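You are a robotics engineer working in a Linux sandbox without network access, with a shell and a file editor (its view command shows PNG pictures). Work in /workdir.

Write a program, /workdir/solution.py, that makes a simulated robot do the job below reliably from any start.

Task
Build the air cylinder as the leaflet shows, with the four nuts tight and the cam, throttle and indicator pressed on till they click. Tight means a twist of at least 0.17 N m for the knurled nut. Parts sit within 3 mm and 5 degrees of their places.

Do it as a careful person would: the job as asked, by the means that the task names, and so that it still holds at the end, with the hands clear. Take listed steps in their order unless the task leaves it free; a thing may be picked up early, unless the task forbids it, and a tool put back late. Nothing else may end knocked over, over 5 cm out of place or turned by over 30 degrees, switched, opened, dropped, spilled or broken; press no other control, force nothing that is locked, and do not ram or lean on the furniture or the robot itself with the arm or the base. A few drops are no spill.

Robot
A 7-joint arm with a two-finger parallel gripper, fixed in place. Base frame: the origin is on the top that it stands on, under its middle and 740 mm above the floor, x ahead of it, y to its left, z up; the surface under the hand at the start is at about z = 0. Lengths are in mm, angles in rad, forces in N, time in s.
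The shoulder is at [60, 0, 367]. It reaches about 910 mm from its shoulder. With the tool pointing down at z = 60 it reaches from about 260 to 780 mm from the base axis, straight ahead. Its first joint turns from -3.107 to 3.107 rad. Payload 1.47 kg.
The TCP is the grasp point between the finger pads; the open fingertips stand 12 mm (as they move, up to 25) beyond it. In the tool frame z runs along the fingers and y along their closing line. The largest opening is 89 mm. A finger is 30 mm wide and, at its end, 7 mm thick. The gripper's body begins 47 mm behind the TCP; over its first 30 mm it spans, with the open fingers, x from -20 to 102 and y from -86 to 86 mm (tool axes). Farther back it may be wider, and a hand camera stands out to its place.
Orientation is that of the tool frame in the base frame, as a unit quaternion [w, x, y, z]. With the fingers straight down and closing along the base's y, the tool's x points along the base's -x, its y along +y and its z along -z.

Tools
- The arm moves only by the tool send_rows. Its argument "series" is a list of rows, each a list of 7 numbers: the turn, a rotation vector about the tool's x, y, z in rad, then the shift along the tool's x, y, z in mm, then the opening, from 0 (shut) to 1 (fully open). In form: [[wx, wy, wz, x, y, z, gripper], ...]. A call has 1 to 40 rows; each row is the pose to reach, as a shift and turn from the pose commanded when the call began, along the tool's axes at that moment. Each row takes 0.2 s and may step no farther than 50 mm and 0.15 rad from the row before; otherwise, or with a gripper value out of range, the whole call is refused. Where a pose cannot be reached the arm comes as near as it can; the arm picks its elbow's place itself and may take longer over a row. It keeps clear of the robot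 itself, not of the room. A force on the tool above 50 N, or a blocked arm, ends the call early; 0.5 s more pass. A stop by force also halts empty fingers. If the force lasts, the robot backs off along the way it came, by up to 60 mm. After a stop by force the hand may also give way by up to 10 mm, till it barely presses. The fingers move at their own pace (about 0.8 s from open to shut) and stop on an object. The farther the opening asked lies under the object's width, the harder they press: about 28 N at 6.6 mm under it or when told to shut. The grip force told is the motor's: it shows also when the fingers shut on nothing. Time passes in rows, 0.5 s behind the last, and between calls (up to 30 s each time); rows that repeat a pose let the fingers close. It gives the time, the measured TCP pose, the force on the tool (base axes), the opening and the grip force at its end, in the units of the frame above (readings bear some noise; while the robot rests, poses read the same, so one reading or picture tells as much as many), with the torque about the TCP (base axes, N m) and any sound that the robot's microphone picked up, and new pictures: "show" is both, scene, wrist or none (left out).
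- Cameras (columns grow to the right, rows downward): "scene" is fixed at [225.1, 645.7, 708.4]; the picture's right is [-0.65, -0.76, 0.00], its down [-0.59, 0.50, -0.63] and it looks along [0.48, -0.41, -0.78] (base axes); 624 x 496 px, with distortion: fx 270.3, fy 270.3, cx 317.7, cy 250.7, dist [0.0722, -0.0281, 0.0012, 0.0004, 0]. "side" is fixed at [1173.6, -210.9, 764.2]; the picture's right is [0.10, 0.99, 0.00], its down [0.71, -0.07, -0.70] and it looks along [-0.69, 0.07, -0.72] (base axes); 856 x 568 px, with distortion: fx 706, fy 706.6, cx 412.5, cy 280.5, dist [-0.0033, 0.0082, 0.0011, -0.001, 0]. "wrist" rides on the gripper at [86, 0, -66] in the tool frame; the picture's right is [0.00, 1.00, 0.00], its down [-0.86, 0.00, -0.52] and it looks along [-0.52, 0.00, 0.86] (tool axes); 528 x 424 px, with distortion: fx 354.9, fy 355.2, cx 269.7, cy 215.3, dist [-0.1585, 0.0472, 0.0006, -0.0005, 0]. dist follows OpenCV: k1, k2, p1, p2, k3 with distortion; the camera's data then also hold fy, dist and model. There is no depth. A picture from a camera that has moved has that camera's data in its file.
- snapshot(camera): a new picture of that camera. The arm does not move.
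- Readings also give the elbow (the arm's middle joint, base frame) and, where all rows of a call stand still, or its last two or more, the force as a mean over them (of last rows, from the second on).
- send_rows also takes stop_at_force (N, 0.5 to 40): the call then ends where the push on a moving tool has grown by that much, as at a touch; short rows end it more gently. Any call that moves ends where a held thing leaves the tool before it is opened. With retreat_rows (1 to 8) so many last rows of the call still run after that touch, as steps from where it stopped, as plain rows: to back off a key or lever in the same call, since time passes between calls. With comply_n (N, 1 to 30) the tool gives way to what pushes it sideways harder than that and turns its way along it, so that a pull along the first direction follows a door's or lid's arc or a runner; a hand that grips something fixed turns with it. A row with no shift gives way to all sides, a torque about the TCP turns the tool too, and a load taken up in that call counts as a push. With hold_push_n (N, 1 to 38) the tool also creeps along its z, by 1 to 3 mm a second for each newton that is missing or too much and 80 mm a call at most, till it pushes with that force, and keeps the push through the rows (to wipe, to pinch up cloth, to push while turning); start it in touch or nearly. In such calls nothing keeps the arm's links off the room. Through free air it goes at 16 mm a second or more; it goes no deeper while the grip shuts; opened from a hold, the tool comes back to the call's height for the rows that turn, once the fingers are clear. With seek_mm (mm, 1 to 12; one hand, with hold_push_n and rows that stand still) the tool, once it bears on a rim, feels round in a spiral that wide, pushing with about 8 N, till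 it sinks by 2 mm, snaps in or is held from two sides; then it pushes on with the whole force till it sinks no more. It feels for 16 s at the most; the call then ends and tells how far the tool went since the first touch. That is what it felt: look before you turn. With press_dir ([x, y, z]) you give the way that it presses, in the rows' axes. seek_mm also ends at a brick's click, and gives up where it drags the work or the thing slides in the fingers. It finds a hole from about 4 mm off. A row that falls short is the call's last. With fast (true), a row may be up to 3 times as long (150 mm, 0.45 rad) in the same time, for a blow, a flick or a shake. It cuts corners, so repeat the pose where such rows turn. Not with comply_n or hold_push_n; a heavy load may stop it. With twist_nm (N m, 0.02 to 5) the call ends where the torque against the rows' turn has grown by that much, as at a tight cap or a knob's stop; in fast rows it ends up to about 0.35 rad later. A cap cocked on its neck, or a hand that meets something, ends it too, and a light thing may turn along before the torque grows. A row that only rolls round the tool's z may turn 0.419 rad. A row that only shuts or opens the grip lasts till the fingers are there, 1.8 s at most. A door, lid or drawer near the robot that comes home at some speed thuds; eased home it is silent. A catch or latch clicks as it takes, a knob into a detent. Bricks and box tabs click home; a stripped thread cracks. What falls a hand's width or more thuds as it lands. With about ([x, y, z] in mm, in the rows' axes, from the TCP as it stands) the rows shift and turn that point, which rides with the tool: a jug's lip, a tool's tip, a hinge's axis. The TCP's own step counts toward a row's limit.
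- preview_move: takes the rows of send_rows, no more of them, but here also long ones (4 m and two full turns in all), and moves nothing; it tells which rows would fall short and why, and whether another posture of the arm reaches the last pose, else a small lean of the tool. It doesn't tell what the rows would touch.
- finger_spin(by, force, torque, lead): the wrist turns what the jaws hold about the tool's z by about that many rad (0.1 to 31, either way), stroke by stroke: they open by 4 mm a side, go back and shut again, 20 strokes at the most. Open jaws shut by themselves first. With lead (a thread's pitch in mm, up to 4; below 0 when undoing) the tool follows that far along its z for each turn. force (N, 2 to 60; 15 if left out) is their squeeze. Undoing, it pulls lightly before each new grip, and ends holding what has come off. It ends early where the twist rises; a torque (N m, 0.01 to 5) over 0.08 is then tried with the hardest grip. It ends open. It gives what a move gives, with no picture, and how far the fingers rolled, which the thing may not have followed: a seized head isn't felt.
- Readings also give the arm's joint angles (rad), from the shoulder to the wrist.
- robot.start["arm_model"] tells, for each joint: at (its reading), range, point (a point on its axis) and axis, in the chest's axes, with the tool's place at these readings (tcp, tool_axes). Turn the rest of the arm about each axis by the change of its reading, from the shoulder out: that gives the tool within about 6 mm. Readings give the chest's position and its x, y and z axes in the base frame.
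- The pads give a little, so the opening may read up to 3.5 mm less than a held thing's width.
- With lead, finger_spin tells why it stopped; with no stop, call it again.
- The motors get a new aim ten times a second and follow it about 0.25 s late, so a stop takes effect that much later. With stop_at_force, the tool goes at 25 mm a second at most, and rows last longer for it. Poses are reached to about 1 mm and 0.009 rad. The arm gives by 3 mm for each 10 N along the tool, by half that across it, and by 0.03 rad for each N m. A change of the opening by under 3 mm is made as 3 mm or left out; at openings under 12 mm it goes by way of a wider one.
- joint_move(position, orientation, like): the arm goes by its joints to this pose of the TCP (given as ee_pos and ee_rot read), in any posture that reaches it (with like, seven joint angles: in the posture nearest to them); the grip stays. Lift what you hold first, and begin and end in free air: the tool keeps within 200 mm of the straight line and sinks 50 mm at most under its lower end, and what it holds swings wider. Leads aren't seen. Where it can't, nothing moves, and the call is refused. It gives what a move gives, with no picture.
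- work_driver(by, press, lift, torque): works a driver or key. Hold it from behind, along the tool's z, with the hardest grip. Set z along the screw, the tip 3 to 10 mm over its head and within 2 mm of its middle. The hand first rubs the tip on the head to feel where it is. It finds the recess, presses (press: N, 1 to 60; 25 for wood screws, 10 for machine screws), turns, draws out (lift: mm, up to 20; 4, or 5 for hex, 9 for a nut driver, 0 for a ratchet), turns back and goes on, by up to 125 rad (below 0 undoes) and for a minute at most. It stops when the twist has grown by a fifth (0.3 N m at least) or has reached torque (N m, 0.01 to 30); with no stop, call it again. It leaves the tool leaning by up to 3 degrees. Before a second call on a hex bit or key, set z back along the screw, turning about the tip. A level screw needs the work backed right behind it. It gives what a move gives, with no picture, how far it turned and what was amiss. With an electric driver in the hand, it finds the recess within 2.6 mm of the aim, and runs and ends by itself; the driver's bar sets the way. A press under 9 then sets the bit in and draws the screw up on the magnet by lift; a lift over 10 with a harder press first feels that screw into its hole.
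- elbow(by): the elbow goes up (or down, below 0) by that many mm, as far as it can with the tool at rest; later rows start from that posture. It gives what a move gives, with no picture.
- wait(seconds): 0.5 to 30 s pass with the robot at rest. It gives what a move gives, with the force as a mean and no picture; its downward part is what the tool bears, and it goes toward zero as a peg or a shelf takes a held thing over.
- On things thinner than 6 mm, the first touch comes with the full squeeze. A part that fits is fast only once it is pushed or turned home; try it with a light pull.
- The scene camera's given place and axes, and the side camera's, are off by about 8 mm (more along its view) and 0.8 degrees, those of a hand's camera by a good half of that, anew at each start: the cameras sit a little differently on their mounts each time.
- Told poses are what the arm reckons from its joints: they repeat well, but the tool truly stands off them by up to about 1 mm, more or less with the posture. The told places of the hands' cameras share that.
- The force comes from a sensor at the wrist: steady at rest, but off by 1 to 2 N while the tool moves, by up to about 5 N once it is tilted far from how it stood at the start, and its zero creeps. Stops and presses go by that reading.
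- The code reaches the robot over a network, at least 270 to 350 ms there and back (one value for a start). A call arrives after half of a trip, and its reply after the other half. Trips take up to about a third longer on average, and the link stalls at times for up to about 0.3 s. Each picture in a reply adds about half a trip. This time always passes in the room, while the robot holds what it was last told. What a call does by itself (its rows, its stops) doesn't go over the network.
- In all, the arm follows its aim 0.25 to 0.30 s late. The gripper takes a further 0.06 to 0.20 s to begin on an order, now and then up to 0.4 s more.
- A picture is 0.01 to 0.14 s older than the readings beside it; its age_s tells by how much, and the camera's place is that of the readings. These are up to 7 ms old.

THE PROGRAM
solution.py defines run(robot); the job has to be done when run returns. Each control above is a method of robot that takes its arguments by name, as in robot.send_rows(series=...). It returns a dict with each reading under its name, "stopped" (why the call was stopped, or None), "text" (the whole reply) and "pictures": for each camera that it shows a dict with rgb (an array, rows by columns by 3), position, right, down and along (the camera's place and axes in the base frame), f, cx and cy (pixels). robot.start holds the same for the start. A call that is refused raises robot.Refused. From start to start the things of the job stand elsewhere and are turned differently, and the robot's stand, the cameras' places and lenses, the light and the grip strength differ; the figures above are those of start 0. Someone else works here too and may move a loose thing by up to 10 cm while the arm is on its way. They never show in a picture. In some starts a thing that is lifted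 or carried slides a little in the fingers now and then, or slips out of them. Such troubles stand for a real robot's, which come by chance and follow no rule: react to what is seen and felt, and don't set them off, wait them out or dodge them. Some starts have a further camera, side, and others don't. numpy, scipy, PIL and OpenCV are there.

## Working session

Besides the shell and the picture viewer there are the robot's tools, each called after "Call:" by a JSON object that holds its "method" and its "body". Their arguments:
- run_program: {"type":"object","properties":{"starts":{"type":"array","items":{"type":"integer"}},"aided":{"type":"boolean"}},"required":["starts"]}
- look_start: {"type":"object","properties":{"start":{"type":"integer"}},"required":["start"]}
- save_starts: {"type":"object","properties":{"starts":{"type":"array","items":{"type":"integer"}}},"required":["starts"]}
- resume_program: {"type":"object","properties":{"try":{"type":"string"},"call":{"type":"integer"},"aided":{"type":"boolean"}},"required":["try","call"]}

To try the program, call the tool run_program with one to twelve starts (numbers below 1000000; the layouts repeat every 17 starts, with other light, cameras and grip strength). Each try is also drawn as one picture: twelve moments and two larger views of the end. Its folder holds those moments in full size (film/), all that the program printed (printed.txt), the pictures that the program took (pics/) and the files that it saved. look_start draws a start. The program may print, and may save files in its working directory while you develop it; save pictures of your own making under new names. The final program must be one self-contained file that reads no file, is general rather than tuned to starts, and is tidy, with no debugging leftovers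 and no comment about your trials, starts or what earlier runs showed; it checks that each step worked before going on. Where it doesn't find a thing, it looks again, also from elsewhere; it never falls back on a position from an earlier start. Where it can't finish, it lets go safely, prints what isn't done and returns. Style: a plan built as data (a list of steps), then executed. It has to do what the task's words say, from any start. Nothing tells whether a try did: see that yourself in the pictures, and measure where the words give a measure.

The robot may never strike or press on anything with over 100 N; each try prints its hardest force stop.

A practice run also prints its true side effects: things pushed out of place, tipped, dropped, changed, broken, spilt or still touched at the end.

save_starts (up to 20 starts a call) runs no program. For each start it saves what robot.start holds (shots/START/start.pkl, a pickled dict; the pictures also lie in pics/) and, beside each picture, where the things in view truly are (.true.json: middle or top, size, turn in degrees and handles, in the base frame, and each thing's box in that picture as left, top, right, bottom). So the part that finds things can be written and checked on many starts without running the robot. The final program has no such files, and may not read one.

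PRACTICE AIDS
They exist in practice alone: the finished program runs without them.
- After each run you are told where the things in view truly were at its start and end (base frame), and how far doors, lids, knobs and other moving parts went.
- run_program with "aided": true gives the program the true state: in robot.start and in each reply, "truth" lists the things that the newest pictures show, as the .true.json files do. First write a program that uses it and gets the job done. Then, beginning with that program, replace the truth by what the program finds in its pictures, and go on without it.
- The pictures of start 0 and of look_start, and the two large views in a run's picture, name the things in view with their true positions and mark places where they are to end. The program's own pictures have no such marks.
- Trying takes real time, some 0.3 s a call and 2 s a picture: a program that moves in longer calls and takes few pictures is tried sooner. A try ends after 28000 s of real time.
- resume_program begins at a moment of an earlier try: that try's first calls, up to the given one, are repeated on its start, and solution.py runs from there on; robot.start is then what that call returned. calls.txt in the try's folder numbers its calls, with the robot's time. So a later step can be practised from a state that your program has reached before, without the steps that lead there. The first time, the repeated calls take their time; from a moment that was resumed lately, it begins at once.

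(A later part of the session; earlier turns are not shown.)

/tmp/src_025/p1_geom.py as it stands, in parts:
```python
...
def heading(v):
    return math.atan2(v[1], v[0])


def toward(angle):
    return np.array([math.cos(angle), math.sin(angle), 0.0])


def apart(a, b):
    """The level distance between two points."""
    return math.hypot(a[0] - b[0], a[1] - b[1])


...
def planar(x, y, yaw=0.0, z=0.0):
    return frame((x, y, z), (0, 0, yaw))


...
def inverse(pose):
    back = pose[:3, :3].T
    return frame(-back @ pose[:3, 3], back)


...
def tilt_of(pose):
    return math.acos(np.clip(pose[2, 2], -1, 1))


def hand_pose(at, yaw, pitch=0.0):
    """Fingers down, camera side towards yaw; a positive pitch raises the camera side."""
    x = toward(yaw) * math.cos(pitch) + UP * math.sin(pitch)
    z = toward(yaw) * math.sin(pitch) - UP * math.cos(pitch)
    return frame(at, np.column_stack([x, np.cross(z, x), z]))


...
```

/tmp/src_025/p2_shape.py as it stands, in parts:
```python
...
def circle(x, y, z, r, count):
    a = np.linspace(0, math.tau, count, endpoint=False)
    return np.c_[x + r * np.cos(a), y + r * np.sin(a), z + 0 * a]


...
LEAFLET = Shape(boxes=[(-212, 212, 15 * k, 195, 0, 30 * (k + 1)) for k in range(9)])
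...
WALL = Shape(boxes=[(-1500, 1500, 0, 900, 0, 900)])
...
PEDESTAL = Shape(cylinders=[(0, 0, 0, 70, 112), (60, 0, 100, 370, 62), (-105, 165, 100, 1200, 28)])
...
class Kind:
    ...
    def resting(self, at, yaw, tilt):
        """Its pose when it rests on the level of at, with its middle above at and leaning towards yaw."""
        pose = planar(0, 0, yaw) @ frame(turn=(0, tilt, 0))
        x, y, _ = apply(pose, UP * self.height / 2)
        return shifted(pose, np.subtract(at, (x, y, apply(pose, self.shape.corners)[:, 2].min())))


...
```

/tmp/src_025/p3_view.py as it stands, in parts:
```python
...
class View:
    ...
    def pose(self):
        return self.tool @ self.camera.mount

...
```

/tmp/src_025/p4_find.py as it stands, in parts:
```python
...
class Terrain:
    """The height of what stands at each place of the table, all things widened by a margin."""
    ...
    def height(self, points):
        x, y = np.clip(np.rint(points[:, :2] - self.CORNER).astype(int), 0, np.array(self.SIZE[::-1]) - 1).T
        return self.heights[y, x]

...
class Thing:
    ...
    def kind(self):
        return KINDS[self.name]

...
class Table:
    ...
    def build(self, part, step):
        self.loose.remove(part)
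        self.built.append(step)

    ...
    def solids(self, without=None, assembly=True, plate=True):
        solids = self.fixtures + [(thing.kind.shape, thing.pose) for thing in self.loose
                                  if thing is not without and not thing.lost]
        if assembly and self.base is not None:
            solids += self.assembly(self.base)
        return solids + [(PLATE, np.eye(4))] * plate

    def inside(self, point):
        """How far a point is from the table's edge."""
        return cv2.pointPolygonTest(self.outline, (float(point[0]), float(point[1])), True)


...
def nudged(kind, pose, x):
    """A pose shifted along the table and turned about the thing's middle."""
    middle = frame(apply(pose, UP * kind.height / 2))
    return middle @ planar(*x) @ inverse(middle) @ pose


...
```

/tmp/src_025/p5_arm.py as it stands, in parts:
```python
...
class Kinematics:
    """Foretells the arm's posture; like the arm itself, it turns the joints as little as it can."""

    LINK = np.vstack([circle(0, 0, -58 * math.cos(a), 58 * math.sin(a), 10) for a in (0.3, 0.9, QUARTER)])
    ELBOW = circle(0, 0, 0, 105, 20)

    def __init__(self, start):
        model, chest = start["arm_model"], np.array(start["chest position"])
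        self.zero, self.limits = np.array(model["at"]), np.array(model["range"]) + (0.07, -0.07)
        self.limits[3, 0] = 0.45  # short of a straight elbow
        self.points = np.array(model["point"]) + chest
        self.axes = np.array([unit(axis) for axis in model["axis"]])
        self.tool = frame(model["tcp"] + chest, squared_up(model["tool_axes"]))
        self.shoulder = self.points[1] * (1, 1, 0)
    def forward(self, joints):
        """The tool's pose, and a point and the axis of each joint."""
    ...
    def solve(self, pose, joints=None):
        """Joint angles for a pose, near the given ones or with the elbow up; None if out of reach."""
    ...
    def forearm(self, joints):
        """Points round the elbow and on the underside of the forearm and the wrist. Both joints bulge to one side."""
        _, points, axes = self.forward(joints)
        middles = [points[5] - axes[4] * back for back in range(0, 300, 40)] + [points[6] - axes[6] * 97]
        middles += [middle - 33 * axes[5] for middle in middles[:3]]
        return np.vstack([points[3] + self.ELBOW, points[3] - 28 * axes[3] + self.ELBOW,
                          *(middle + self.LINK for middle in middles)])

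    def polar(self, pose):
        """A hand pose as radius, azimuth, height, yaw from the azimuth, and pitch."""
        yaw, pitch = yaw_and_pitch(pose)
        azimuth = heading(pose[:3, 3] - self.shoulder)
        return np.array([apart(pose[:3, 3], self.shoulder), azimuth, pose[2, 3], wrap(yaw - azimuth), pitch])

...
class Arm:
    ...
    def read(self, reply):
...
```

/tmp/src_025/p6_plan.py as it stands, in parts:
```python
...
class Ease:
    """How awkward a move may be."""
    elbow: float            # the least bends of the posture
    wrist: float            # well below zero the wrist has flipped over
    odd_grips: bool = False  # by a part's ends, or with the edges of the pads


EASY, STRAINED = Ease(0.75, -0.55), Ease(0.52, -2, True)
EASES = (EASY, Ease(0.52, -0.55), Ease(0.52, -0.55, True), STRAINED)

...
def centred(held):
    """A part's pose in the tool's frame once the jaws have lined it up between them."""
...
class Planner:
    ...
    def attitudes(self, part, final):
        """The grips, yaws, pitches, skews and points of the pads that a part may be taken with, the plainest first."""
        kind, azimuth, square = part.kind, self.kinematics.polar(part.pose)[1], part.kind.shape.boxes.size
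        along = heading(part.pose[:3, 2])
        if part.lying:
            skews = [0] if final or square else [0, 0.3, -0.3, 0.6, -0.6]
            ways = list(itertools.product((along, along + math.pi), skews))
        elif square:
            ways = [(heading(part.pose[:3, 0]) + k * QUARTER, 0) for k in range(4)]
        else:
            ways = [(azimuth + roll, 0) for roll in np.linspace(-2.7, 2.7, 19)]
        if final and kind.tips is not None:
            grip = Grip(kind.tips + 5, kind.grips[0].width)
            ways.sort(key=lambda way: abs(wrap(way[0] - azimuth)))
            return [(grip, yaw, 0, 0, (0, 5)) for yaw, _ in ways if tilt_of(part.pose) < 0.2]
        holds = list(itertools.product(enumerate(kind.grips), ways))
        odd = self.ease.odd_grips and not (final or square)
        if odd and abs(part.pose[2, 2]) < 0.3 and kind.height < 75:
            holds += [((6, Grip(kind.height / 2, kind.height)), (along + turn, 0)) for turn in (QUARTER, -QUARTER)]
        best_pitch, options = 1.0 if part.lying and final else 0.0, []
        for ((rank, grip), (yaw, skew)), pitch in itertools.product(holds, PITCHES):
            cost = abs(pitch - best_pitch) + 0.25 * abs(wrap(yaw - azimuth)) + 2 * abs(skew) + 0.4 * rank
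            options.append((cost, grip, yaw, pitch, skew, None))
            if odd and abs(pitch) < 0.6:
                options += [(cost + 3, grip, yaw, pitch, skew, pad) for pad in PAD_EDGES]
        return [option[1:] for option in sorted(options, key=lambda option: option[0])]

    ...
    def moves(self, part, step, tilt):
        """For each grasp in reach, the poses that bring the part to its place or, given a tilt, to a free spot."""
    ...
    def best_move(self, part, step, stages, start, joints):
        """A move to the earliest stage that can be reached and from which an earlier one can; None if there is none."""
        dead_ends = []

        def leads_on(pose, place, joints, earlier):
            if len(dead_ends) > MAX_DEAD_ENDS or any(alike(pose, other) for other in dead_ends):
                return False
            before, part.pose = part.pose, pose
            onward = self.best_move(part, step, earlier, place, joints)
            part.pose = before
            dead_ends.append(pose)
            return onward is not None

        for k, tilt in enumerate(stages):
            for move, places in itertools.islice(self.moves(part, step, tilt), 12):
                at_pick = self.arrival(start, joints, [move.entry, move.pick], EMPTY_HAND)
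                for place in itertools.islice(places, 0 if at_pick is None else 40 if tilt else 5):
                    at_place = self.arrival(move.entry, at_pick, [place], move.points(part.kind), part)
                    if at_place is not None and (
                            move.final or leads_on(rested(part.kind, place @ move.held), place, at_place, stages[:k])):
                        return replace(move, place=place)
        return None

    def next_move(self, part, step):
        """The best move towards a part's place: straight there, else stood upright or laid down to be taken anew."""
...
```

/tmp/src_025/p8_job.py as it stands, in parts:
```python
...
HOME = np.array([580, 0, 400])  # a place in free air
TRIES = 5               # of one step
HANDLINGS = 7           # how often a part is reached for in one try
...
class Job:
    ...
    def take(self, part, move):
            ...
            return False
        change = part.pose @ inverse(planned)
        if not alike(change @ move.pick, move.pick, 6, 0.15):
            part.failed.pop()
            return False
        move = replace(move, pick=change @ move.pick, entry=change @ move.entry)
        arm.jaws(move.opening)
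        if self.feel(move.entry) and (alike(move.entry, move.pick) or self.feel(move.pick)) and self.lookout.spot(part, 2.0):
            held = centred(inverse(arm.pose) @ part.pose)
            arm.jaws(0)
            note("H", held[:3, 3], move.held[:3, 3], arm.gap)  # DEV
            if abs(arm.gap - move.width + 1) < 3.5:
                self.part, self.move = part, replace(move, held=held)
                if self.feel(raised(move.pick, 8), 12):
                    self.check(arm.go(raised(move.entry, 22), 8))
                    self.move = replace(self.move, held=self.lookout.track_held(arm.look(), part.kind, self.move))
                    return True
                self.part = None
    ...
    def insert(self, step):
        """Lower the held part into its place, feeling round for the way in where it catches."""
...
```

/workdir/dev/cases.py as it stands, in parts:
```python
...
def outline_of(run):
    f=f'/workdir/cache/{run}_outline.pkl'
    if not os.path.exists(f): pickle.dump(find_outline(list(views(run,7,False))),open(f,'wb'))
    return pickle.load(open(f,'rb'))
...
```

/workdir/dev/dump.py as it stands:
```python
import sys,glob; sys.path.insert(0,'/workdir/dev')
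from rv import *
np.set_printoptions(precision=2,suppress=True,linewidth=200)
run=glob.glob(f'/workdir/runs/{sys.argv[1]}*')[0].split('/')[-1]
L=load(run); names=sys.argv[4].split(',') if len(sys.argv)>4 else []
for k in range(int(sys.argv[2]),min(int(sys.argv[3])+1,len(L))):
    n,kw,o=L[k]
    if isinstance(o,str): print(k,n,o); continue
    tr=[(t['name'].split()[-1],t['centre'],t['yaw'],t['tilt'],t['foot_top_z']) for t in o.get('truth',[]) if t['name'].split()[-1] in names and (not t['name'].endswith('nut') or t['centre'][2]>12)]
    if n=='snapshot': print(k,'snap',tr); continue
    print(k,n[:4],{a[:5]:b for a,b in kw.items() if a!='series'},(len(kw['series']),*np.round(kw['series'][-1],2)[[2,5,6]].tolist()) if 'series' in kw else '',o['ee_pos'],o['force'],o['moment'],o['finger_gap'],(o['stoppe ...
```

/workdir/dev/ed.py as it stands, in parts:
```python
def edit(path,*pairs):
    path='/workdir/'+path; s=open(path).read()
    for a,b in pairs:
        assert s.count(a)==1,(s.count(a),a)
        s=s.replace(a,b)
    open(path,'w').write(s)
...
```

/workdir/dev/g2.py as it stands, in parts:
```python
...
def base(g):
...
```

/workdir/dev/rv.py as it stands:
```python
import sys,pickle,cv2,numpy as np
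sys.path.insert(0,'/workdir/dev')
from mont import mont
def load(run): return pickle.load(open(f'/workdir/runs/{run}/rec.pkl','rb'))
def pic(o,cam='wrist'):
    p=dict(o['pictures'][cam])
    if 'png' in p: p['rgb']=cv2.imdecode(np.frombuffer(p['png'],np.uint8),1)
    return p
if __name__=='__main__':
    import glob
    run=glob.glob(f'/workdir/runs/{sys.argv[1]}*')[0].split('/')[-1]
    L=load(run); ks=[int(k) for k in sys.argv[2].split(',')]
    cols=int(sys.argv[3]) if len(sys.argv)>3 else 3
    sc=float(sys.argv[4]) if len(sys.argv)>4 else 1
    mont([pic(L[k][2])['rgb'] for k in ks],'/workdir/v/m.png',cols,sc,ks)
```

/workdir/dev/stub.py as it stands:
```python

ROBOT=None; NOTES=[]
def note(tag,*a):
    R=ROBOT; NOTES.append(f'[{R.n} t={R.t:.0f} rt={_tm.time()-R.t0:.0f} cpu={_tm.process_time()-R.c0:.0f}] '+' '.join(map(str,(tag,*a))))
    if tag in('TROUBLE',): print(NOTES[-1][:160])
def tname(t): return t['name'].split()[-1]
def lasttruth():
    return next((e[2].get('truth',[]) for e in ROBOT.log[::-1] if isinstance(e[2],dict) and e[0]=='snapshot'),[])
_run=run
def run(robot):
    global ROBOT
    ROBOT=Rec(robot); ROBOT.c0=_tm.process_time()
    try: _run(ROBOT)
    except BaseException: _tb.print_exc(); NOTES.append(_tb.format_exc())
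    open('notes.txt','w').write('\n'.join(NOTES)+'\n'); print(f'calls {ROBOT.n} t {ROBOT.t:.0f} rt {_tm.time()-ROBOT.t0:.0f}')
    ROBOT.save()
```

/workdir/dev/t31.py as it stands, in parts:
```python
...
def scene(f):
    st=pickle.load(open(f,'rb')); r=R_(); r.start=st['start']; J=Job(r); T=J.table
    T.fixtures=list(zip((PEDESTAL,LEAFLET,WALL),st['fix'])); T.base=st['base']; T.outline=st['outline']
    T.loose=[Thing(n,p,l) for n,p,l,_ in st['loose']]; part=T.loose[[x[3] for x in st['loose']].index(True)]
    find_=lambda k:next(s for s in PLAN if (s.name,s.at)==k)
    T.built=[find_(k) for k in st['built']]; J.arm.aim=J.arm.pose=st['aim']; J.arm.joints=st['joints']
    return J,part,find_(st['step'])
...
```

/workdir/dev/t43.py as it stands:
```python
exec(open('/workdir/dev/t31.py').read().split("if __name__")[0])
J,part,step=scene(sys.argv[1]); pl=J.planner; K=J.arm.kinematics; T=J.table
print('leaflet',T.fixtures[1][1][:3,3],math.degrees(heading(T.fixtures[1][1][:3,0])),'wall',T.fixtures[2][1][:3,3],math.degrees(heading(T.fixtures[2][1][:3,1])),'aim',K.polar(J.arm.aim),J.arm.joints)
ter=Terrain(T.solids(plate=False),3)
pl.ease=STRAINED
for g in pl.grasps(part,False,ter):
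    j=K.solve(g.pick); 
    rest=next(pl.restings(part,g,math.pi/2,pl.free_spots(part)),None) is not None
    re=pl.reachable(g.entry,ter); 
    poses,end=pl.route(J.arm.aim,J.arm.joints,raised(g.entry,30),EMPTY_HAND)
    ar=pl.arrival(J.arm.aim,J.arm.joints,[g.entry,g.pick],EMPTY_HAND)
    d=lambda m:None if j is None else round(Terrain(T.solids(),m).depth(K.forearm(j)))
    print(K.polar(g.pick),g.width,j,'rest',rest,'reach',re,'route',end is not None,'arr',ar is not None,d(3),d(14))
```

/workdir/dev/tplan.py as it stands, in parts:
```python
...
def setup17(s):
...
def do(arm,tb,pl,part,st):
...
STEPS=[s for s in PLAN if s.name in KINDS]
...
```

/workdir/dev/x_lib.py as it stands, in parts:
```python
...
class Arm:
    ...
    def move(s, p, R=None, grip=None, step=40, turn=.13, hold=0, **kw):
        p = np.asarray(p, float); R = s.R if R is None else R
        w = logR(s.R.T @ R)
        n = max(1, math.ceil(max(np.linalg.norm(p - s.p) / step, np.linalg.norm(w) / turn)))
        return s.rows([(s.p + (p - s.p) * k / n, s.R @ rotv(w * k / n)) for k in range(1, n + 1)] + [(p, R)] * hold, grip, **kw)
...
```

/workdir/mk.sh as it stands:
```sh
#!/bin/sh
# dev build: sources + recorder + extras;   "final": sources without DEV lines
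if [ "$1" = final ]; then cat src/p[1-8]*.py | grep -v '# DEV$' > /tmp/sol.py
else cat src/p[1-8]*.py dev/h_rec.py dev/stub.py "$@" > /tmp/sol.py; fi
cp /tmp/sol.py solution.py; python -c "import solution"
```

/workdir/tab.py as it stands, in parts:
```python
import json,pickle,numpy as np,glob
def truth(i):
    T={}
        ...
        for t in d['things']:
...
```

```bash
cd /workdir && PYTHONPATH=dev python - <<'E'
from ed import *
edit('src/p5_arm.py',
('''    ELBOW = circle(0, 0, 0, 105, 20)
''',''),
('''        """Points round the elbow and on the underside of the forearm and the wrist. Both joints bulge to one side."""
        _, points, axes = self.forward(joints)
        middles = [points[5] - axes[4] * back for back in range(0, 300, 40)] + [points[6] - axes[6] * 97]
        middles += [middle - 33 * axes[5] for middle in middles[:3]]
        return np.vstack([points[3] + self.ELBOW, points[3] - 28 * axes[3] + self.ELBOW,
                          *(middle + self.LINK for middle in middles)])
''','''        """Points on the underside of the forearm, the wrist and the elbow. Both joints bulge to one side."""
        _, points, axes = self.forward(joints)
        link = [points[5] - axes[4] * back for back in range(0, 330, 40)]
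        wrist = [middle - 33 * axes[5] for middle in link[:3]] + [points[6] - 97 * axes[6]]
        elbow = [points[3] - side * axes[3] for side in (0, 40, 80)] + [link[-1] - 60 * axes[3], link[-2] - 35 * axes[3]]
        return np.vstack([middle + self.LINK for middle in link + wrist + elbow])
'''))
edit('src/p6_plan.py',
('''    odd_grips: bool = False  # by a part's ends, or with the edges of the pads
''','''    odd_grips: bool = False  # by a part's ends, or with the edges of the pads
    grasps: int = 12        # that are thought through
'''),
('''EASY, STRAINED = Ease(0.75, -0.55), Ease(0.52, -2, True)
EASES = (EASY, Ease(0.52, -0.55), Ease(0.52, -0.55, True), STRAINED)''',
'''EASY, STRAINED = Ease(0.75, -0.55), Ease(0.52, -2, True, 80)
EASES = (EASY, Ease(0.52, -0.55), Ease(0.52, -0.55, True, 40), STRAINED)'''),
('self.moves(part, step, tilt), 12)','self.moves(part, step, tilt), self.ease.grasps)'))
E
python dev/t31.py 2>&1 | tail -12; python - <<'E'
import sys,glob,pickle,math
sys.path.insert(0,'/workdir')
from tab import truth
import numpy as np
for s in range(17):
    T=truth(s); print(s,' '.join(f"{t['name'].split()[-1][:4]}:{np.hypot(*t['centre'][:2]):.0f}" for t in T))
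E
```

```text
noway_023_start180_817.pkl throttle [ 745.52 -406.89    8.55] tilt 1.57 in base [157.86 380.52   8.55] axis [-0.83  0.56  0.  ] polar [799.38  -0.57] leaflet [-380.94 -370.2     8.55]
   -> [796.45  -0.54  30.18   0.07   0.52] [680.    -0.54  27.71   0.     0.  ] False 48
    6 s
noway_023_start180_852.pkl indicator [ 313.97 -226.91    8.  ] tilt 1.57 in base [-77.89 -23.17   8.  ] axis [ 0.19 -0.98  0.  ] polar [351.36  -0.68] leaflet [  50.91 -190.92    8.  ]
    there is no way to take the indicator 0 []
    0 s
noway_023_start182_302.pkl nut [ 396.71 -101.85   18.05] tilt 0.0 in base [-51.21 -40.77  18.05] axis [0. 0. 1.] polar [351.87  -0.29] leaflet [ 151.5  -182.97   18.05]
   -> [353.2   -0.25  41.47   1.46  -0.26] [394.62  -0.12  31.92   0.    -0.26] False 22
    1 s
noway_025_start231_indicator.pkl indicator [ 167.5  -232.41    8.  ] tilt 1.57 in base [ -92.65 -167.93    8.  ] axis [-0.96  0.29  0.  ] polar [273.41  -1.18] leaflet [151.7 -77.2   8. ]
   -> [250.73  -1.12  27.19   2.54   0.  ] [385.72  -0.47  27.19   0.49   0.  ] False 16
    1 s
0 base:607 barr:854 pist:458 slee:659 spri:681 cap:817 bush:743 nut:474 nut:240 nut:350 nut:363 cam:340 thro:434 indi:398 hold:275 leaf:501
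1 base:586 barr:739 pist:427 slee:720 spri:632 cap:459 bush:572 nut:352 nut:526 nut:333 nut:506 cam:305 thro:389 indi:472 leaf:513 hold:231
2 base:498 barr:555 pist:726 slee:646 spri:640 cap:709 bush:885 nut:601 nut:544 nut:499 nut:395 cam:328 thro:371 indi:341 hold:259 leaf:428
3 base:391 barr:491 pist:704 slee:722 spri:531 cap:750 bush:567 nut:657 nut:307 nut:546 nut:431 cam:202 thro:243 indi:391 leaf:420 hold:210
4 base:478 barr:651 pist:842 slee:845 spri:410 cap:809 bush:520 nut:360 nut:422 nut:596 nut:239 cam:349 thro:260 indi:351 leaf:556 hold:252
5 base:498 barr:793 pist:671 slee:609 spri:410 cap:668 bush:373 nut:228 nut:395 nut:409 nut:566 cam:547 thro:350 indi:163 leaf:470 hold:210
6 base:543 barr:744 pist:675 slee:637 spri:877 cap:798 bush:688 nut:656 nut:404 nut:370 nut:477 cam:396 thro:329 indi:417 hold:258 leaf:463
7 base:469 barr:573 pist:604 slee:387 spri:391 cap:873 bush:628 nut:582 nut:467 nut:247 nut:355 cam:218 thro:346 indi:334 hold:252 leaf:623
8 base:473 barr:777 pist:667 slee:753 spri:549 cap:859 bush:599 nut:563 nut:370 nut:486 nut:584 cam:347 thro:316 indi:361 hold:252
9 base:552 barr:880 pist:635 slee:718 spri:632 cap:826 bush:695 nut:407 nut:460 nut:378 nut:381 cam:533 thro:406 indi:562 hold:299 leaf:426
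10 base:450 barr:786 pist:648 slee:707 spri:650 cap:825 bush:845 nut:317 nut:310 nut:351 nut:248 cam:397 thro:515 indi:288 leaf:487 hold:250
11 base:666 barr:556 pist:801 slee:836 spri:669 cap:849 bush:516 nut:603 nut:504 nut:414 nut:253 cam:286 thro:457 indi:494 leaf:386 hold:300
12 base:435 barr:613 pist:840 slee:600 spri:888 cap:717 bush:463 nut:613 nut:386 nut:342 nut:545 cam:300 thro:507 indi:427
13 base:521 barr:622 pist:685 slee:333 spri:405 cap:721 bush:529 nut:485 nut:540 nut:381 nut:343 cam:344 thro:402 indi:415 hold:250
14 base:561 barr:701 pist:931 slee:677 spri:774 cap:762 bush:797 nut:250 nut:425 nut:397 nut:471 cam:337 thro:463 indi:295 leaf:419 hold:258
15 base:514 barr:697 pist:753 slee:625 spri:502 cap:843 bush:320 nut:246 nut:417 nut:389 nut:423 cam:418 thro:303 indi:404 leaf:608 hold:250
16 base:581 barr:575 pist:695 slee:506 spri:479 cap:801 bush:803 nut:208 nut:274 nut:329 nut:414 cam:348 thro:412 indi:349 hold:259
```

```bash
cd /workdir && cat dev/cases.py | head -30; cat > dev/tplan2.py <<'E'
"""planner stress test on invented layouts: python dev/tplan2.py jitter|shuffle seed layouts..."""
exec(open('/workdir/dev/tplan.py').read().split("if __name__")[0])
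D=pickle.load(open('/workdir/cache/postures.pkl','rb'))
BY={}
for run in D:
    if int(run[:3])>=24: BY.setdefault(int(run.split('start')[1])%17,[]).append(run)
NEAR=('nut','cam','throttle','indicator')
def invent(s,mode,rng):
    arm,tb,pl=setup17(s); run=BY[s][rng.integers(len(BY[s]))]; _,lf,W,st=D[run]
    tb.outline=outline_of(run); j=lambda a,b:planar(*rng.normal(0,a,2),rng.normal(0,b))
    tb.fixtures=[(PEDESTAL,np.eye(4)),(LEAFLET,lf@j(2,.005)),(WALL,W@j(4,.005))]
    arm.aim=hand_pose(HOME,0); arm.joints=arm.kinematics.solve(arm.aim)
    parts=[t for t in tb.loose if t.name!='holder']
    if mode=='jitter':
        for t in parts: t.pose=nudged(t.kind,t.pose,(*rng.normal(0,1.5,2),rng.normal(0,.03),0))
        return arm,tb,pl
    tb.base=tb.base@planar(0,-15)@planar(0,0,rng.uniform(0,7))@planar(0,15)
    pool={g:[t.middle*(1,1,0) for t in parts if (t.name in NEAR)==g] for g in (True,False)}
    for t in parts: t.lost=True
    for t in [parts[i] for i in rng.permutation(len(parts))]:
        P=pool[t.name in NEAR]; ter=Terrain(tb.solids(plate=False),int(max(t.kind.height/2 if t.kind.tilts[0] else 0,np.abs(t.kind.shape.corners[:,0]).max())+22))
        for n in range(2000):
            at=P[rng.integers(len(P))]+toward(rng.uniform(0,7))*rng.uniform(0,40+n/10)
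            if ter.height(at[None])[0]==0 and tb.inside(at)>40 and 160<np.linalg.norm(at)<(930 if t.name=='piston' else 890): break
        t.pose=t.kind.resting(at,rng.uniform(0,7),math.radians(t.kind.tilts[0])); t.lost=False
    return arm,tb,pl
if __name__=='__main__':
  mode,seed=sys.argv[1],int(sys.argv[2])
  for s in map(int,sys.argv[3:]):
    arm,tb,pl=invent(s,mode,np.random.default_rng(1000*seed+s)); print('---',s,seed,flush=True)
    for st in STEPS:
        part=min((t for t in tb.loose if t.name==st.name),key=lambda t:apart(t.middle,tb.base[:3,3]))
        if np.abs(arm.kinematics.solve(arm.aim)-arm.joints).max()>0.7 if arm.kinematics.solve(arm.aim) is not None else True:
            arm.aim=hand_pose(HOME,0); arm.joints=arm.kinematics.solve(arm.aim)
        state=dict(start={k:v for k,v in D[BY[s][0]][3].items()},fix=[p for _,p in tb.fixtures],base=tb.base,outline=tb.outline,loose=[(t.name,t.pose,t.lost,t is part) for t in tb.loose],built=[(x.name,x.at) for x in tb.built],aim=arm.aim,joints=arm.joints,step=(st.name,st.at))
        out=do(arm,tb,pl,part,st); txt=' '.join(out)
        if 'FAIL' in txt: pickle.dump(state,open(f'/workdir/cache/inv_{mode}_{seed}_{s}_{st.name}.pkl','wb'))
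        if len(out)>2 or any(w in txt for w in('FAIL','STR','ODD')): print('  ',st.name,txt,flush=True)
        part.lost=False; tb.build(part,st)
E
export OMP_NUM_THREADS=1 OPENBLAS_NUM_THREADS=1
(for k in 1 2; do python dev/tplan2.py jitter $k $(seq 0 16); done > /tmp/j1.txt 2>&1 &) ; for k in 1 2; do timeout 280 python dev/tplan2.py shuffle $k $(seq 0 16); done > /tmp/s1.txt 2>&1; grep -v "^---" /tmp/j1.txt | cut -c1-200; echo; grep -c "^---" /tmp/j1.txt /tmp/s1.txt;  grep -B1 FAIL /tmp/s1.txt | cut -c1-200
```

```text
exec(open('/workdir/dev/data.py').read())
def outline_of(run):
    f=f'/workdir/cache/{run}_outline.pkl'
    if not os.path.exists(f): pickle.dump(find_outline(list(views(run,7,False))),open(f,'wb'))
    return pickle.load(open(f,'rb'))
def setup(run,c):
    r=R_(); r.start=shots(run)[1]; arm=Arm(r); tb=Table(); arm.aim,arm.joints=c['aim'],c['joints']; tb.base=c['base']; tb.outline=outline_of(run)
    tb.fixtures+=[(LEAFLET,c['leaf']),(WALL,wall_behind(c['leaf'],tb.outline))]
    tb.loose=[Thing(*x) for x in c['loose']]; tb.built=[Thing(*x) for x in c['built']]
    return arm,tb,Planner(arm,tb)
def allcases(kind):
    for f in sorted(glob.glob('/workdir/cache/*_cases.pkl')):
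        run=os.path.basename(f)[:-10]
        for c in pickle.load(open(f,'rb')):
            if c['kind'] in kind: yield run,c
   piston [r863 psi-0.0 p53 w10 e0 -> r671 psi-0.5 p52 STRETCH 13.9s] [r680 psi0.0 p0 w10 e0 -> r501 psi-0.2 p0 0.1s]

/tmp/j1.txt:32
/tmp/s1.txt:34
--- 11 1
   cam FAIL at [134. 194.  12.] r208 tilt 0.00 (27.9s)
```

```bash
cd /workdir && cat /tmp/s1.txt | grep -v "^---" | cut -c1-220; export OMP_NUM_THREADS=1 OPENBLAS_NUM_THREADS=1
(for k in 3 4 5; do timeout 270 python dev/tplan2.py shuffle $k $(seq 0 16); done > /tmp/s2.txt 2>&1 &) ; for k in 6 7 8; do timeout 180 python dev/tplan2.py shuffle $k $(seq 0 16); done > /tmp/s3.txt 2>&1; grep -c "^---" /tmp/s[23].txt;  cat /tmp/s[23].txt | grep -v "^---" | cut -c1-220
```

```text
   cam FAIL at [134. 194.  12.] r208 tilt 0.00 (27.9s)
/tmp/s2.txt:29
/tmp/s3.txt:45
   cap FAIL at [ 797. -374.   18.] r827 tilt 0.00 (9.3s)
   cap FAIL at [ 670. -580.   18.] r842 tilt 0.00 (9.4s)
   nut FAIL at [ 130. -125.    8.] r143 tilt 0.00 (16.5s)
   throttle [r188 psi-0.9 p-15 w17 e0 -> r385 psi2.5 p-15 3.2s] [r383 psi-0.6 p0 w17 e0 -> r384 psi0.0 p0 0.6s] [r386 psi0.0 p-30 w17 e0 -> r467 psi2.6 p60 0.4s]
```

```bash
cd /workdir && ls cache/inv_*; sleep 100; cat /tmp/s2.txt | grep -v "^---" | cut -c1-220; for f in $(ls cache/inv_*cap.pkl | head -2); do python dev/t43.py $f | cut -c1-200 | awk 'NR<3 || !/None None/' | head -30; done
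```

```text
cache/inv_shuffle_1_11_cam.pkl
cache/inv_shuffle_3_9_cap.pkl
cache/inv_shuffle_4_7_cap.pkl
cache/inv_shuffle_7_3_nut.pkl
   cap FAIL at [ 797. -374.   18.] r827 tilt 0.00 (9.3s)
   cap FAIL at [ 670. -580.   18.] r842 tilt 0.00 (9.4s)
leaflet [ 302.36 -298.06    0.  ] 129.54744936357056 wall [ 180.14 -488.04    0.  ] -134.65089515188305 aim [498.06  -0.3  178.46   0.27   0.  ] [-0.3   0.3  -0.    2.12 -0.    0.72 -0.27]
[826.47  -0.47  18.93   0.75   0.  ] 76 None rest False reach False route False arr False None None
[817.15  -0.48  47.49   0.76   1.05] 28 [-0.76  1.67  0.6   0.51  0.67  0.62 -1.73] rest True reach False route True arr True -95 -95
[815.81  -0.48  44.96   0.76   1.18] 28 [-0.79  1.72  0.69  0.48  0.78  0.66 -1.9 ] rest True reach False route True arr False -76 -65
leaflet [ 247.2  -523.54    0.  ] 140.02167203087922 wall [  36.28 -635.54    0.  ] -135.0409186690853 aim [414.95  -0.73 178.46   0.6    0.  ] [-0.73  0.07 -0.    2.44  0.    0.63 -0.6 ]
[841.49  -0.76  18.93   0.66   0.  ] 76 None rest False reach False route False arr False None None
```

```bash
cd /workdir && sed -n '/^\[4[0-9] /,/^\[7[0-9] /p' runs/025_start225/notes.txt | cut -c1-220; python dev/dump.py 025_start225 46 60 | cut -c1-220; echo; awk -F'[][ ]' '$2>=440 && $2<=530' runs/025_start235/notes.txt | cut -c1-250; echo;  awk -F'[][ ]' '$2>=300 && $2<=335' runs/025_start236/notes.txt | cut -c1-250
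```

```text
[42 t=104 rt=141 cpu=19] held Fit(x=array([-0.1 , -0.48,  0.14, -0.  ]), match=0.29226341521997246, count=139) Fit(x=array([-0.11,  0.17,  3.37, -0.01]), match=0.3566510430697737, count=145) 6.9
[42 t=104 rt=141 cpu=19] base Fit(x=array([-0.14, -0.08, -0.  ]), match=0.6201559572803731, count=196)
[44 t=107 rt=144 cpu=19] probe [-0.14  1.11 34.1 ] [ 0.7 -0.1  0.7]
[45 t=109 rt=146 cpu=19] push [-0.28  1.13 34.1 ] [ 0.9 -0.3  0.7]
[46 t=127 rt=163 cpu=19] seek [ 0.16  1.17 33.91] [1.2 3.6 5.7] 
[49 t=129 rt=168 cpu=19] held Fit(x=array([-0.16,  0.18, -0.15, -0.  ]), match=0.25456953377559266, count=145) Fit(x=array([-0.23,  0.12,  3.45, -0.  ]), match=0.4349662571737211, count=146) 7.0
[49 t=129 rt=168 cpu=19] base Fit(x=array([ 0.26, -0.18,  0.  ]), match=0.5895792513477559, count=196)
[51 t=133 rt=170 cpu=19] probe [ 0.55  0.77 37.2 ] [1.5 1.1 0.7]
[52 t=135 rt=172 cpu=19] push [-0.13  0.57 33.9 ] [2.4 1.7 0.3]
[53 t=152 rt=190 cpu=19] seek [ 0.3   0.33 33.99] [10.2  1.4  5.5] 
[54 t=154 rt=192 cpu=19] TROUBLE the arm did not get there: it fell short
[61 t=167 rt=203 cpu=19] refind [(0.67, array([0.42, 0.11, 0.09])), (0.67, array([ 0.48,  0.07, -0.  ]))]
[61 t=167 rt=203 cpu=19] base Fit(x=array([-0.29, -0.03,  0.  ]), match=0.6584557321994695, count=483)
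[61 t=167 rt=203 cpu=19] move barrel [599.26  -0.58  71.25  -0.3    0.  ] [446.2   -0.72 101.25   0.03   0.  ] True
[63 t=170 rt=207 cpu=20] spot barrel [ 2.05 -1.4  -0.  ] 0.54 0.8200945626477542
[66 t=178 rt=210 cpu=20] spot barrel [-0.08  0.68 -0.  ] 0.43 0.9502418551714327
[67 t=181 rt=212 cpu=20] H [-0.43  0.   71.  ] [ 0.    0.   71.25] 46.7
[70 t=184 rt=215 cpu=20] held Fit(x=array([0.04, 0.12, 0.74, 0.01]), match=0.4387364290198501, count=147) Fit(x=array([-0.01,  0.14,  0.79,  0.01]), match=0.47866229621731504, count=147) 1.9
46 send {'seek_': 3, 'hold_': 8, 'press': [-0.005647502235594668, 0.002028539591531348, 0.9999819952107261]} (5, 0.0, 0.0, 0.0) [397.3, -296.5, 105.3] [1.2, 3.6, 5.7] [0.15, -0.1, 0.04] 45.9  
47 send {} (3, 0.0, -13.09, 0.0) [395.3, -298.6, 115.7] [-0.2, 0.3, -0.7] [-0.03, -0.05, 0.0] 45.9  
48 send {'stop_': 5} (2, -0.01, 2.2, 0.0) [395.5, -296.3, 113.1] [0.0, 0.4, -0.1] [-0.08, -0.01, 0.01] 45.9  
49 snap []
50 send {'stop_': 5} (3, 0.0, 5.81, 0.0) [396.7, -295.6, 108.4] [0.8, 0.9, 0.5] [0.02, -0.07, -0.01] 45.9  
51 send {'stop_': 3.5} (6, 0.0, 9.35, 0.0) [396.3, -295.8, 108.6] [1.5, 1.1, 0.7] [0.1, -0.14, 0.0] 45.9 stopped in row 3: the force on 
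52 send {'stop_': 7} (9, 0.01, 9.2, 0.0) [396.7, -295.2, 105.3] [2.4, 1.7, 0.3] [0.07, -0.15, 0.02] 45.9 stopped in row 7: the force on 
53 send {'seek_': 5, 'hold_': 8, 'press': [-0.003765020320506858, 0.0013523664913191477, 0.9999919978314123]} (5, 0.0, 0.0, 0.0) [394.9, -294.9, 105.4] [10.2, 1.4, 5.5] [0.14, -0.62, -0.01] 45.9  
54 send {} (3, 0.0, -13.0, 0.0) [386.7, -295.1, 113.0] [0.0, 0.3, -0.4] [-0.04, 0.0, 0.0] 45.9  
55 send {} (20, -0.13, 15.74, 0.0) [563.0, -327.1, 96.9] [-0.3, 0.8, -0.5] [-0.13, -0.04, -0.01] 45.9  
56 send {'stop_': 5} (6, -0.0, 20.32, 0.0) [563.1, -327.8, 77.1] [0.1, 0.0, 0.0] [0.01, 0.01, 0.01] 45.9  
57 send {'stop_': 3} (7, 0.0, 7.75, 0.0) [563.0, -327.8, 76.4] [0.1, 0.3, 0.8] [-0.02, 0.05, 0.0] 45.9 stopped in row 2: the force on 
58 send {} (2, 0.0, 0.0, 0.71) [563.0, -327.8, 76.4] [-0.1, -0.1, 0.1] [0.04, -0.02, 0.0] 63.2  
59 send {} (3, 0.0, -33.16, 0.71) [562.7, -327.5, 109.7] [0.1, -0.2, 0.3] [0.04, 0.0, 0.01] 63.2  
60 send {} (6, -0.45, -129.29, 1.0) [519.4, -301.4, 239.3] [-0.3, 0.2, 0.0] [-0.02, -0.04, 0.0] 88.8  

[440 t=1082 rt=1197 cpu=50] spot bush [-0.63  0.14  0.  ] 0.62 0.8439537329127235
[441 t=1085 rt=1198 cpu=50] H [-3.94  0.   32.26] [-2.48 -0.   32.  ] 21.6
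[444 t=1087 rt=1202 cpu=50] held Fit(x=array([ 0.19, -0.16,  0.06, -0.01]), match=0.5978277546085723, count=73) Fit(x=array([ 0.02, -0.19,  0.25, -0.01]), match=0.5940522494381422, count=73) 0.8
[449 t=1097 rt=1207 cpu=50] move bush [679.44  -0.06  39.16  -0.     0.  ] [500.29   0.29 155.16  -0.17   0.  ] True
[451 t=1099 rt=1209 cpu=50] spot bush [ 1.09 -0.94  0.  ] 0.77 0.9287003610108303
[454 t=1108 rt=1213 cpu=50] spot bush [-0.46  0.38  0.  ] 0.65 0.8544961590600995
[455 t=1110 rt=1214 cpu=50] H [-0.05  0.   39.2 ] [ 0.    0.   39.16] 22.0
[458 t=1113 rt=1217 cpu=50] held Fit(x=array([-0.07, -0.25,  0.18, -0.01]), match=0.694986572265625, count=75) Fit(x=array([-0.05, -0.26,  0.18, -0.02]), match=0.681064961751302, count=75) 0.9
[459 t=1116 rt=1219 cpu=50] TROUBLE the bush slipped out
[463 t=1121 rt=1224 cpu=51] refind [(0.8, array([ 0.07,  0.47, -0.02])), (0.8, array([0.04, 0.48, 0.01]))]
[463 t=1121 rt=1224 cpu=51] base Fit(x=array([-0.05, -0.08, -0.  ]), match=0.7930808097693571, count=314)
[468 t=1130 rt=1233 cpu=52] examined bush [714.24  21.99  11.  ] [1.18 0.92 0.83 1.  ] [(array([714.  ,  21.17,  11.  ]), 1.57, array([1.21, 0.92, 0.68, 3.  ]))]
[468 t=1130 rt=1233 cpu=52] move bush [653.41   0.05  31.16   1.64  -0.39] [618.9    0.21  25.91  -1.53   1.18] False
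[470 t=1134 rt=1236 cpu=53] spot bush [-0.27  0.23 -0.  ] 0.6 0.9599248591108328
[473 t=1143 rt=1242 cpu=53] spot bush [ 0.03  0.34 -0.  ] 0.66 0.9641013031718711
[474 t=1146 rt=1243 cpu=53] H [-13.37   0.    28.08] [-14.12   0.    27.67] 22.0
[477 t=1148 rt=1247 cpu=53] held Fit(x=array([-0.14,  0.11, -0.19,  0.  ]), match=0.19209752764020646, count=63) Fit(x=array([-0.  ,  0.04,  6.17,  0.07]), match=0.5923047141423301, count=63) 16.1
[478 t=1153 rt=1250 cpu=53] TROUBLE the bush slipped out
[482 t=1159 rt=1255 cpu=53] refind [(0.82, array([-0.14,  0.25,  0.36])), (0.82, array([-0.12,  0.25,  0.33]))]
[482 t=1159 rt=1255 cpu=53] base Fit(x=array([ 0.19, -0.08, -0.  ]), match=0.8142274504254579, count=314)
[487 t=1168 rt=1264 cpu=56] examined bush [753.31 137.44  10.35] [1.14 0.93 0.73 1.  ] [(array([753.17, 137.06,  10.35]), 1.34, array([1.16, 0.92, 0.58, 3.  ]))]
[487 t=1168 rt=1264 cpu=56] move bush [706.2    0.18  28.87  -1.6   -0.13] [671.74   0.2   27.57  -1.02   1.21] False
[489 t=1176 rt=1270 cpu=56] spot bush [-0.04 -0.61 -0.  ] 0.92 0.8599374021909233
[492 t=1185 rt=1275 cpu=56] spot bush [ 0.25  0.2  -0.  ] 0.72 0.9611111111111111
[493 t=1188 rt=1277 cpu=56] H [-20.32   0.    24.68] [-20.     0.    24.04] 22.0
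[496 t=1191 rt=1280 cpu=56] held Fit(x=array([-0.16, -0.26, -0.2 ,  0.  ]), match=0.5436323917273319, count=66) Fit(x=array([-0.01, -0.25, -0.31,  0.  ]), match=0.5753370342832623, count=66) 1.0
[497 t=1194 rt=1284 cpu=56] TROUBLE the bush slipped out
[503 t=1206 rt=1292 cpu=57] refind [(0.8, array([-0.04, -0.14,  0.15])), (0.8, array([-0.07, -0.13,  0.19]))]
[503 t=1206 rt=1292 cpu=57] base Fit(x=array([ 0.17,  0.01, -0.  ]), match=0.7942777118985616, count=315)
[508 t=1216 rt=1301 cpu=59] examined bush [723.34 142.56  12.  ] [1.2  0.93 0.74 1.  ] [(array([723.21, 142.69,  12.  ]), 0.0, array([1.28, 0.92, 0.72, 3.  ]))]
[508 t=1216 rt=1301 cpu=59] move bush [678.41   0.21  39.16   0.     0.  ] [500.02   0.29 155.16  -0.18   0.  ] True
[510 t=1222 rt=1305 cpu=59] spot bush [-0.04 -0.28  0.  ] 0.78 0.9336363636363636
[513 t=1230 rt=1310 cpu=59] spot bush [-0.71  0.29  0.  ] 0.64 0.8396946564885496
[514 t=1233 rt=1311 cpu=59] H [-0.83  0.   39.1 ] [ 0.    0.   39.16] 22.0
[517 t=1236 rt=1315 cpu=59] held Fit(x=array([-0.12, -0.16,  0.13, -0.02]), match=0.7872110493977864, count=75) Fit(x=array([-0.04, -0.19,  0.11, -0.03]), match=0.7578385925292969, count=75) 0.8
[520 t=1242 rt=1322 cpu=59] held Fit(x=array([ 0.01, -0.06, -0.01, -0.02]), match=0.7955568440755209, count=75) Fit(x=array([-0.01, -0.03, -0.02, -0.02]), match=0.8168474833170573, count=75) 0.5
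[520 t=1242 rt=1322 cpu=59] base Fit(x=array([-0.07,  0.38, -0.  ]), match=0.7204391295651356, count=249)
[522 t=1249 rt=1331 cpu=59] probe [ -0.05  -0.09 128.8 ] [-1.4  0.2  0.5]
[523 t=1250 rt=1334 cpu=59] push [  0.02  -0.4  128.7 ] [-1.8  0.1  0.8]
[524 t=1254 rt=1341 cpu=59] seek [  0.83   0.06 116.19] [-1.4 -0.2  1.4] stopped in row 5: it sank and bears again, or is held from two sides; the commanded pose is now the measured one
[527 t=1257 rt=1345 cpu=59] base Fit(x=array([ 0.06,  0.08, -0.  ]), match=0.7066193305121528, count=225)
[527 t=1257 rt=1345 cpu=59] seated bush Fit(x=array([0.42, 0.13, 0.94]), match=0.7283999919891357, count=64)
[527 t=1257 rt=1345 cpu=59] DONE set in: bush None
[527 t=1257 rt=1346 cpu=59] move cam [281.55   0.46  28.16  -0.     0.  ] [499.95   0.29 182.16  -0.18   0.  ] True
[529 t=1260 rt=1348 cpu=59] spot cam [-0.41 -0.4   0.  ] 0.78 0.9211045364891519

[302 t=710 rt=787 cpu=29] spot nut [ 0.17 -0.03 -0.  ] 0.64 0.9263557241687124
[303 t=712 rt=789 cpu=29] H [ 0.42  0.   32.5 ] [ 0.    0.   32.16] 22.0
[306 t=714 rt=792 cpu=29] held Fit(x=array([-0.33,  0.08,  0.01,  0.01]), match=0.6598504165123249, count=58) Fit(x=array([-0.07,  0.1 , -0.25,  0.02]), match=0.5949974060058594, count=58) 0.7
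[309 t=723 rt=801 cpu=29] held Fit(x=array([-0.3 , -0.07,  0.1 ,  0.01]), match=0.7226738364009534, count=59) Fit(x=array([-0.04, -0.09, -0.12,  0.02]), match=0.756588176145392, count=59) 0.5
[309 t=723 rt=801 cpu=29] base Fit(x=array([-0.84,  0.33, -0.  ]), match=0.3841842423624067, count=335)
[311 t=726 rt=804 cpu=29] probe [-28.91 -27.74 125.3 ] [-0.6  0.5  0. ]
[312 t=728 rt=808 cpu=29] push [-28.64 -27.58 124.2 ] [-0.8 -0.5 -1.3]
[313 t=738 rt=831 cpu=29] seek [-31.36 -23.68 119.51] [-1.  -7.4 -2.4] stopped in row 5: it sank and bears again, or is held from two sides; the commanded pose is now the measured one
[316 t=741 rt=836 cpu=29] held Fit(x=array([-0.33, -0.01, -0.26,  0.03]), match=0.7902333534370034, count=59) Fit(x=array([-0.03, -0.03, -0.5 ,  0.03]), match=0.7900810241699219, count=59) 1.0
[316 t=741 rt=836 cpu=29] base Fit(x=array([-1.39, -0.86, -0.  ]), match=0.1970488696503849, count=341)
[316 t=741 rt=836 cpu=29] TROUBLE the base is not where it was
[323 t=758 rt=851 cpu=30] refind [(0.78, array([-2.11,  1.49, -0.46])), (0.78, array([-2.14,  1.49, -0.43]))]
[323 t=758 rt=851 cpu=30] base Fit(x=array([ 0.07, -0.1 , -0.  ]), match=0.7548334865051454, count=331)
[323 t=758 rt=851 cpu=30] move nut [357.14  -0.09  32.16  -0.3    0.  ] [496.73  -0.74 152.16  -0.21   0.  ] True
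[325 t=762 rt=854 cpu=30] spot nut [ 0.68  0.06 -0.  ] 0.87 0.8576642335766423
[328 t=771 rt=859 cpu=30] spot nut [ 0.02 -0.02 -0.  ] 0.77 0.9341932662877132
[329 t=773 rt=860 cpu=30] H [ 0.68  0.   32.3 ] [ 0.    0.   32.16] 21.7
[332 t=776 rt=864 cpu=30] held Fit(x=array([-0.4 ,  0.16,  0.  ,  0.  ]), match=0.6824836730957031, count=58) Fit(x=array([-0.05,  0.17, -0.29,  0.02]), match=0.6457008493357691, count=58) 0.9
[335 t=784 rt=873 cpu=30] held Fit(x=array([-0.31, -0.07, -0.06,  0.01]), match=0.7732168394943764, count=58) Fit(x=array([-0.02, -0.08, -0.32,  0.02]), match=0.763462267423931, count=57) 0.7
[335 t=784 rt=873 cpu=31] base Fit(x=array([0.23, 0.29, 0.  ]), match=0.7670245640714404, count=284)
```

```bash
cd /workdir && PYTHONPATH=dev python - <<'E'
from ed import *
edit('src/p6_plan.py',
('''        along = heading(part.pose[:3, 2])
''','''        along, any_way = heading(part.pose[:3, 2]), [(azimuth + roll, 0) for roll in np.linspace(-2.7, 2.7, 19)]
'''),
('''            ways = [(azimuth + roll, 0) for roll in np.linspace(-2.7, 2.7, 19)]
''','''            ways = any_way
'''),
('''        odd = self.ease.odd_grips and not (final or square)
''','''        if square and tilt_of(part.pose) < 0.2:  # its last grip is by the round boss
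            holds += [((3, kind.grips[-1]), way) for way in any_way]
        odd = self.ease.odd_grips and not (final or square)
'''))
edit('src/p8_job.py',
('''            held = centred(inverse(arm.pose) @ part.pose)
''','''            held = centred(inverse(arm.pose) @ part.pose) @ inverse(centred(move.held)) @ move.held
'''),
('TRIES = 5 ','TRIES = 8 '))
E
cat > dev/t48.py <<'E'
exec(open('/workdir/dev/t31.py').read().split("if __name__")[0])
for f in sys.argv[1:]:
    J,part,step=scene(f); t0=time.time()
    try:
        mv=J.planner.next_move(part,step); print(f,'->',J.arm.kinematics.polar(mv.pick),J.arm.kinematics.polar(mv.place),mv.final,mv.width,round(time.time()-t0),'s'); print(inverse(centred(mv.held))@mv.held)
    except Trouble as e: print(f,e)
E
python dev/t48.py cache/inv_*cap.pkl
```

```text
cache/inv_shuffle_3_9_cap.pkl -> [820.79  -0.47  50.29   0.     0.65] [674.32  -0.48  50.29   0.     0.65] False 28 2 s
[[ 0.68  0.73  0.    0.  ]
 [-0.73  0.68  0.    0.  ]
 [-0.   -0.    1.    0.  ]
 [ 0.    0.    0.    1.  ]]
cache/inv_shuffle_4_7_cap.pkl -> [833.43  -0.76  50.17   0.     0.79] [672.94  -0.79  50.17   0.51   0.79] False 28 2 s
[[ 0.61  0.79 -0.    0.  ]
 [-0.79  0.61  0.    0.  ]
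 [ 0.   -0.    1.    0.  ]
 [ 0.    0.    0.    1.  ]]
```

```bash
cd /workdir && cat dev/x_drop.py; for r in 024 025; do grep -H "slipped out" runs/${r}_*/notes.txt | cut -c1-120; done
```

```text
# practice only: lets parts go on the way, to exercise the recovery
LIMIT_S, LIMIT_CALLS = 3300, 1800
TRIES = 3
PLAN = [replace(s, turn=min(s.turn, 0), needed=s.name in ('table','barrel','piston','cap')) for s in PLAN if s.name not in ('nuts','cylinder')]
_rng = None; _dropped = set(); _cur = [None]
_travel = Job.travel
def travel(self, goal, opening=None):
    global _rng
    _rng = _rng or np.random.default_rng(int(abs(self.table.base[0, 3]) * 1000))
    if self.part and id(self.part) not in _dropped:
        _dropped.add(id(self.part)); NOTES.append('')
        if _rng.random() < (0.35 if self.part.name in ('barrel','piston','cap') else 1):
            arm = self.arm; poses, _ = self.planner.route(arm.aim, arm.joints, goal, self.move.points(self.part.kind), self.part)
            k = int(_rng.integers(0, max(min(len(poses) - 3, 14), 1))); poses = poses[:k + 5]; rows = [arm.row(p) for p in poses]
            for r in rows[k:]: r[6] = min((self.move.width + 14) / MAX_GAP, 1)
            arm.command(arm.robot.send_rows, series=rows); arm.aim = arm.pose; arm.jaws(0)
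            note('DROP', self.part.name, arm.pose[:3, 3], k, len(poses))
            arm.stopped = 'the held thing left the tool'; self.check()
    _travel(self, goal, opening)
Job.travel = travel
def screw_on(self, step):
    if step not in self.table.built: self.bring(step)
    self.run_down(step.at, 10, (NUT_SWING, -NUT_SWING), 0.4); self.let_go(5)
PLAN = [replace(s, action=screw_on, home=118) if s.name == 'nut' else s for s in PLAN]
_perform = Job.perform
def perform(self, step):
    trouble = _perform(self, step)
    if trouble and step.name in KINDS:
        part = min((t for t in self.table.loose if t.name == step.name), key=lambda t: id(t) not in _dropped, default=None)
        if part and part.lost: self.table.loose.remove(part)
        elif part: self.table.loose.remove(part); self.table.fixtures.append((part.kind.shape, part.pose))
    return trouble
Job.perform = perform
runs/024_start211/notes.txt:[107 t=257 rt=270 cpu=31] TROUBLE the cap slipped out
runs/024_start220/notes.txt:[109 t=243 rt=256 cpu=21] TROUBLE the cap slipped out
runs/025_start225/notes.txt:[342 t=797 rt=866 cpu=31] TROUBLE the nut slipped out
runs/025_start227/notes.txt:[121 t=283 rt=252 cpu=24] TROUBLE the cap slipped out
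runs/025_start227/notes.txt:[432 t=1142 rt=1239 cpu=34] TROUBLE the bush slipped out
runs/025_start231/notes.txt:[203 t=461 rt=408 cpu=23] TROUBLE the nut slipped out
runs/025_start233/notes.txt:[163 t=357 rt=293 cpu=28] TROUBLE the cap slipped out
runs/025_start235/notes.txt:[251 t=582 rt=634 cpu=42] TROUBLE the nut slipped out
runs/025_start235/notes.txt:[459 t=1116 rt=1219 cpu=50] TROUBLE the bush slipped out
runs/025_start235/notes.txt:[478 t=1153 rt=1250 cpu=53] TROUBLE the bush slipped out
runs/025_start235/notes.txt:[497 t=1194 rt=1284 cpu=56] TROUBLE the bush slipped out
```

```bash
cd /workdir && ./mk.sh dev/x_drop.py
```

```text
(no output)
```

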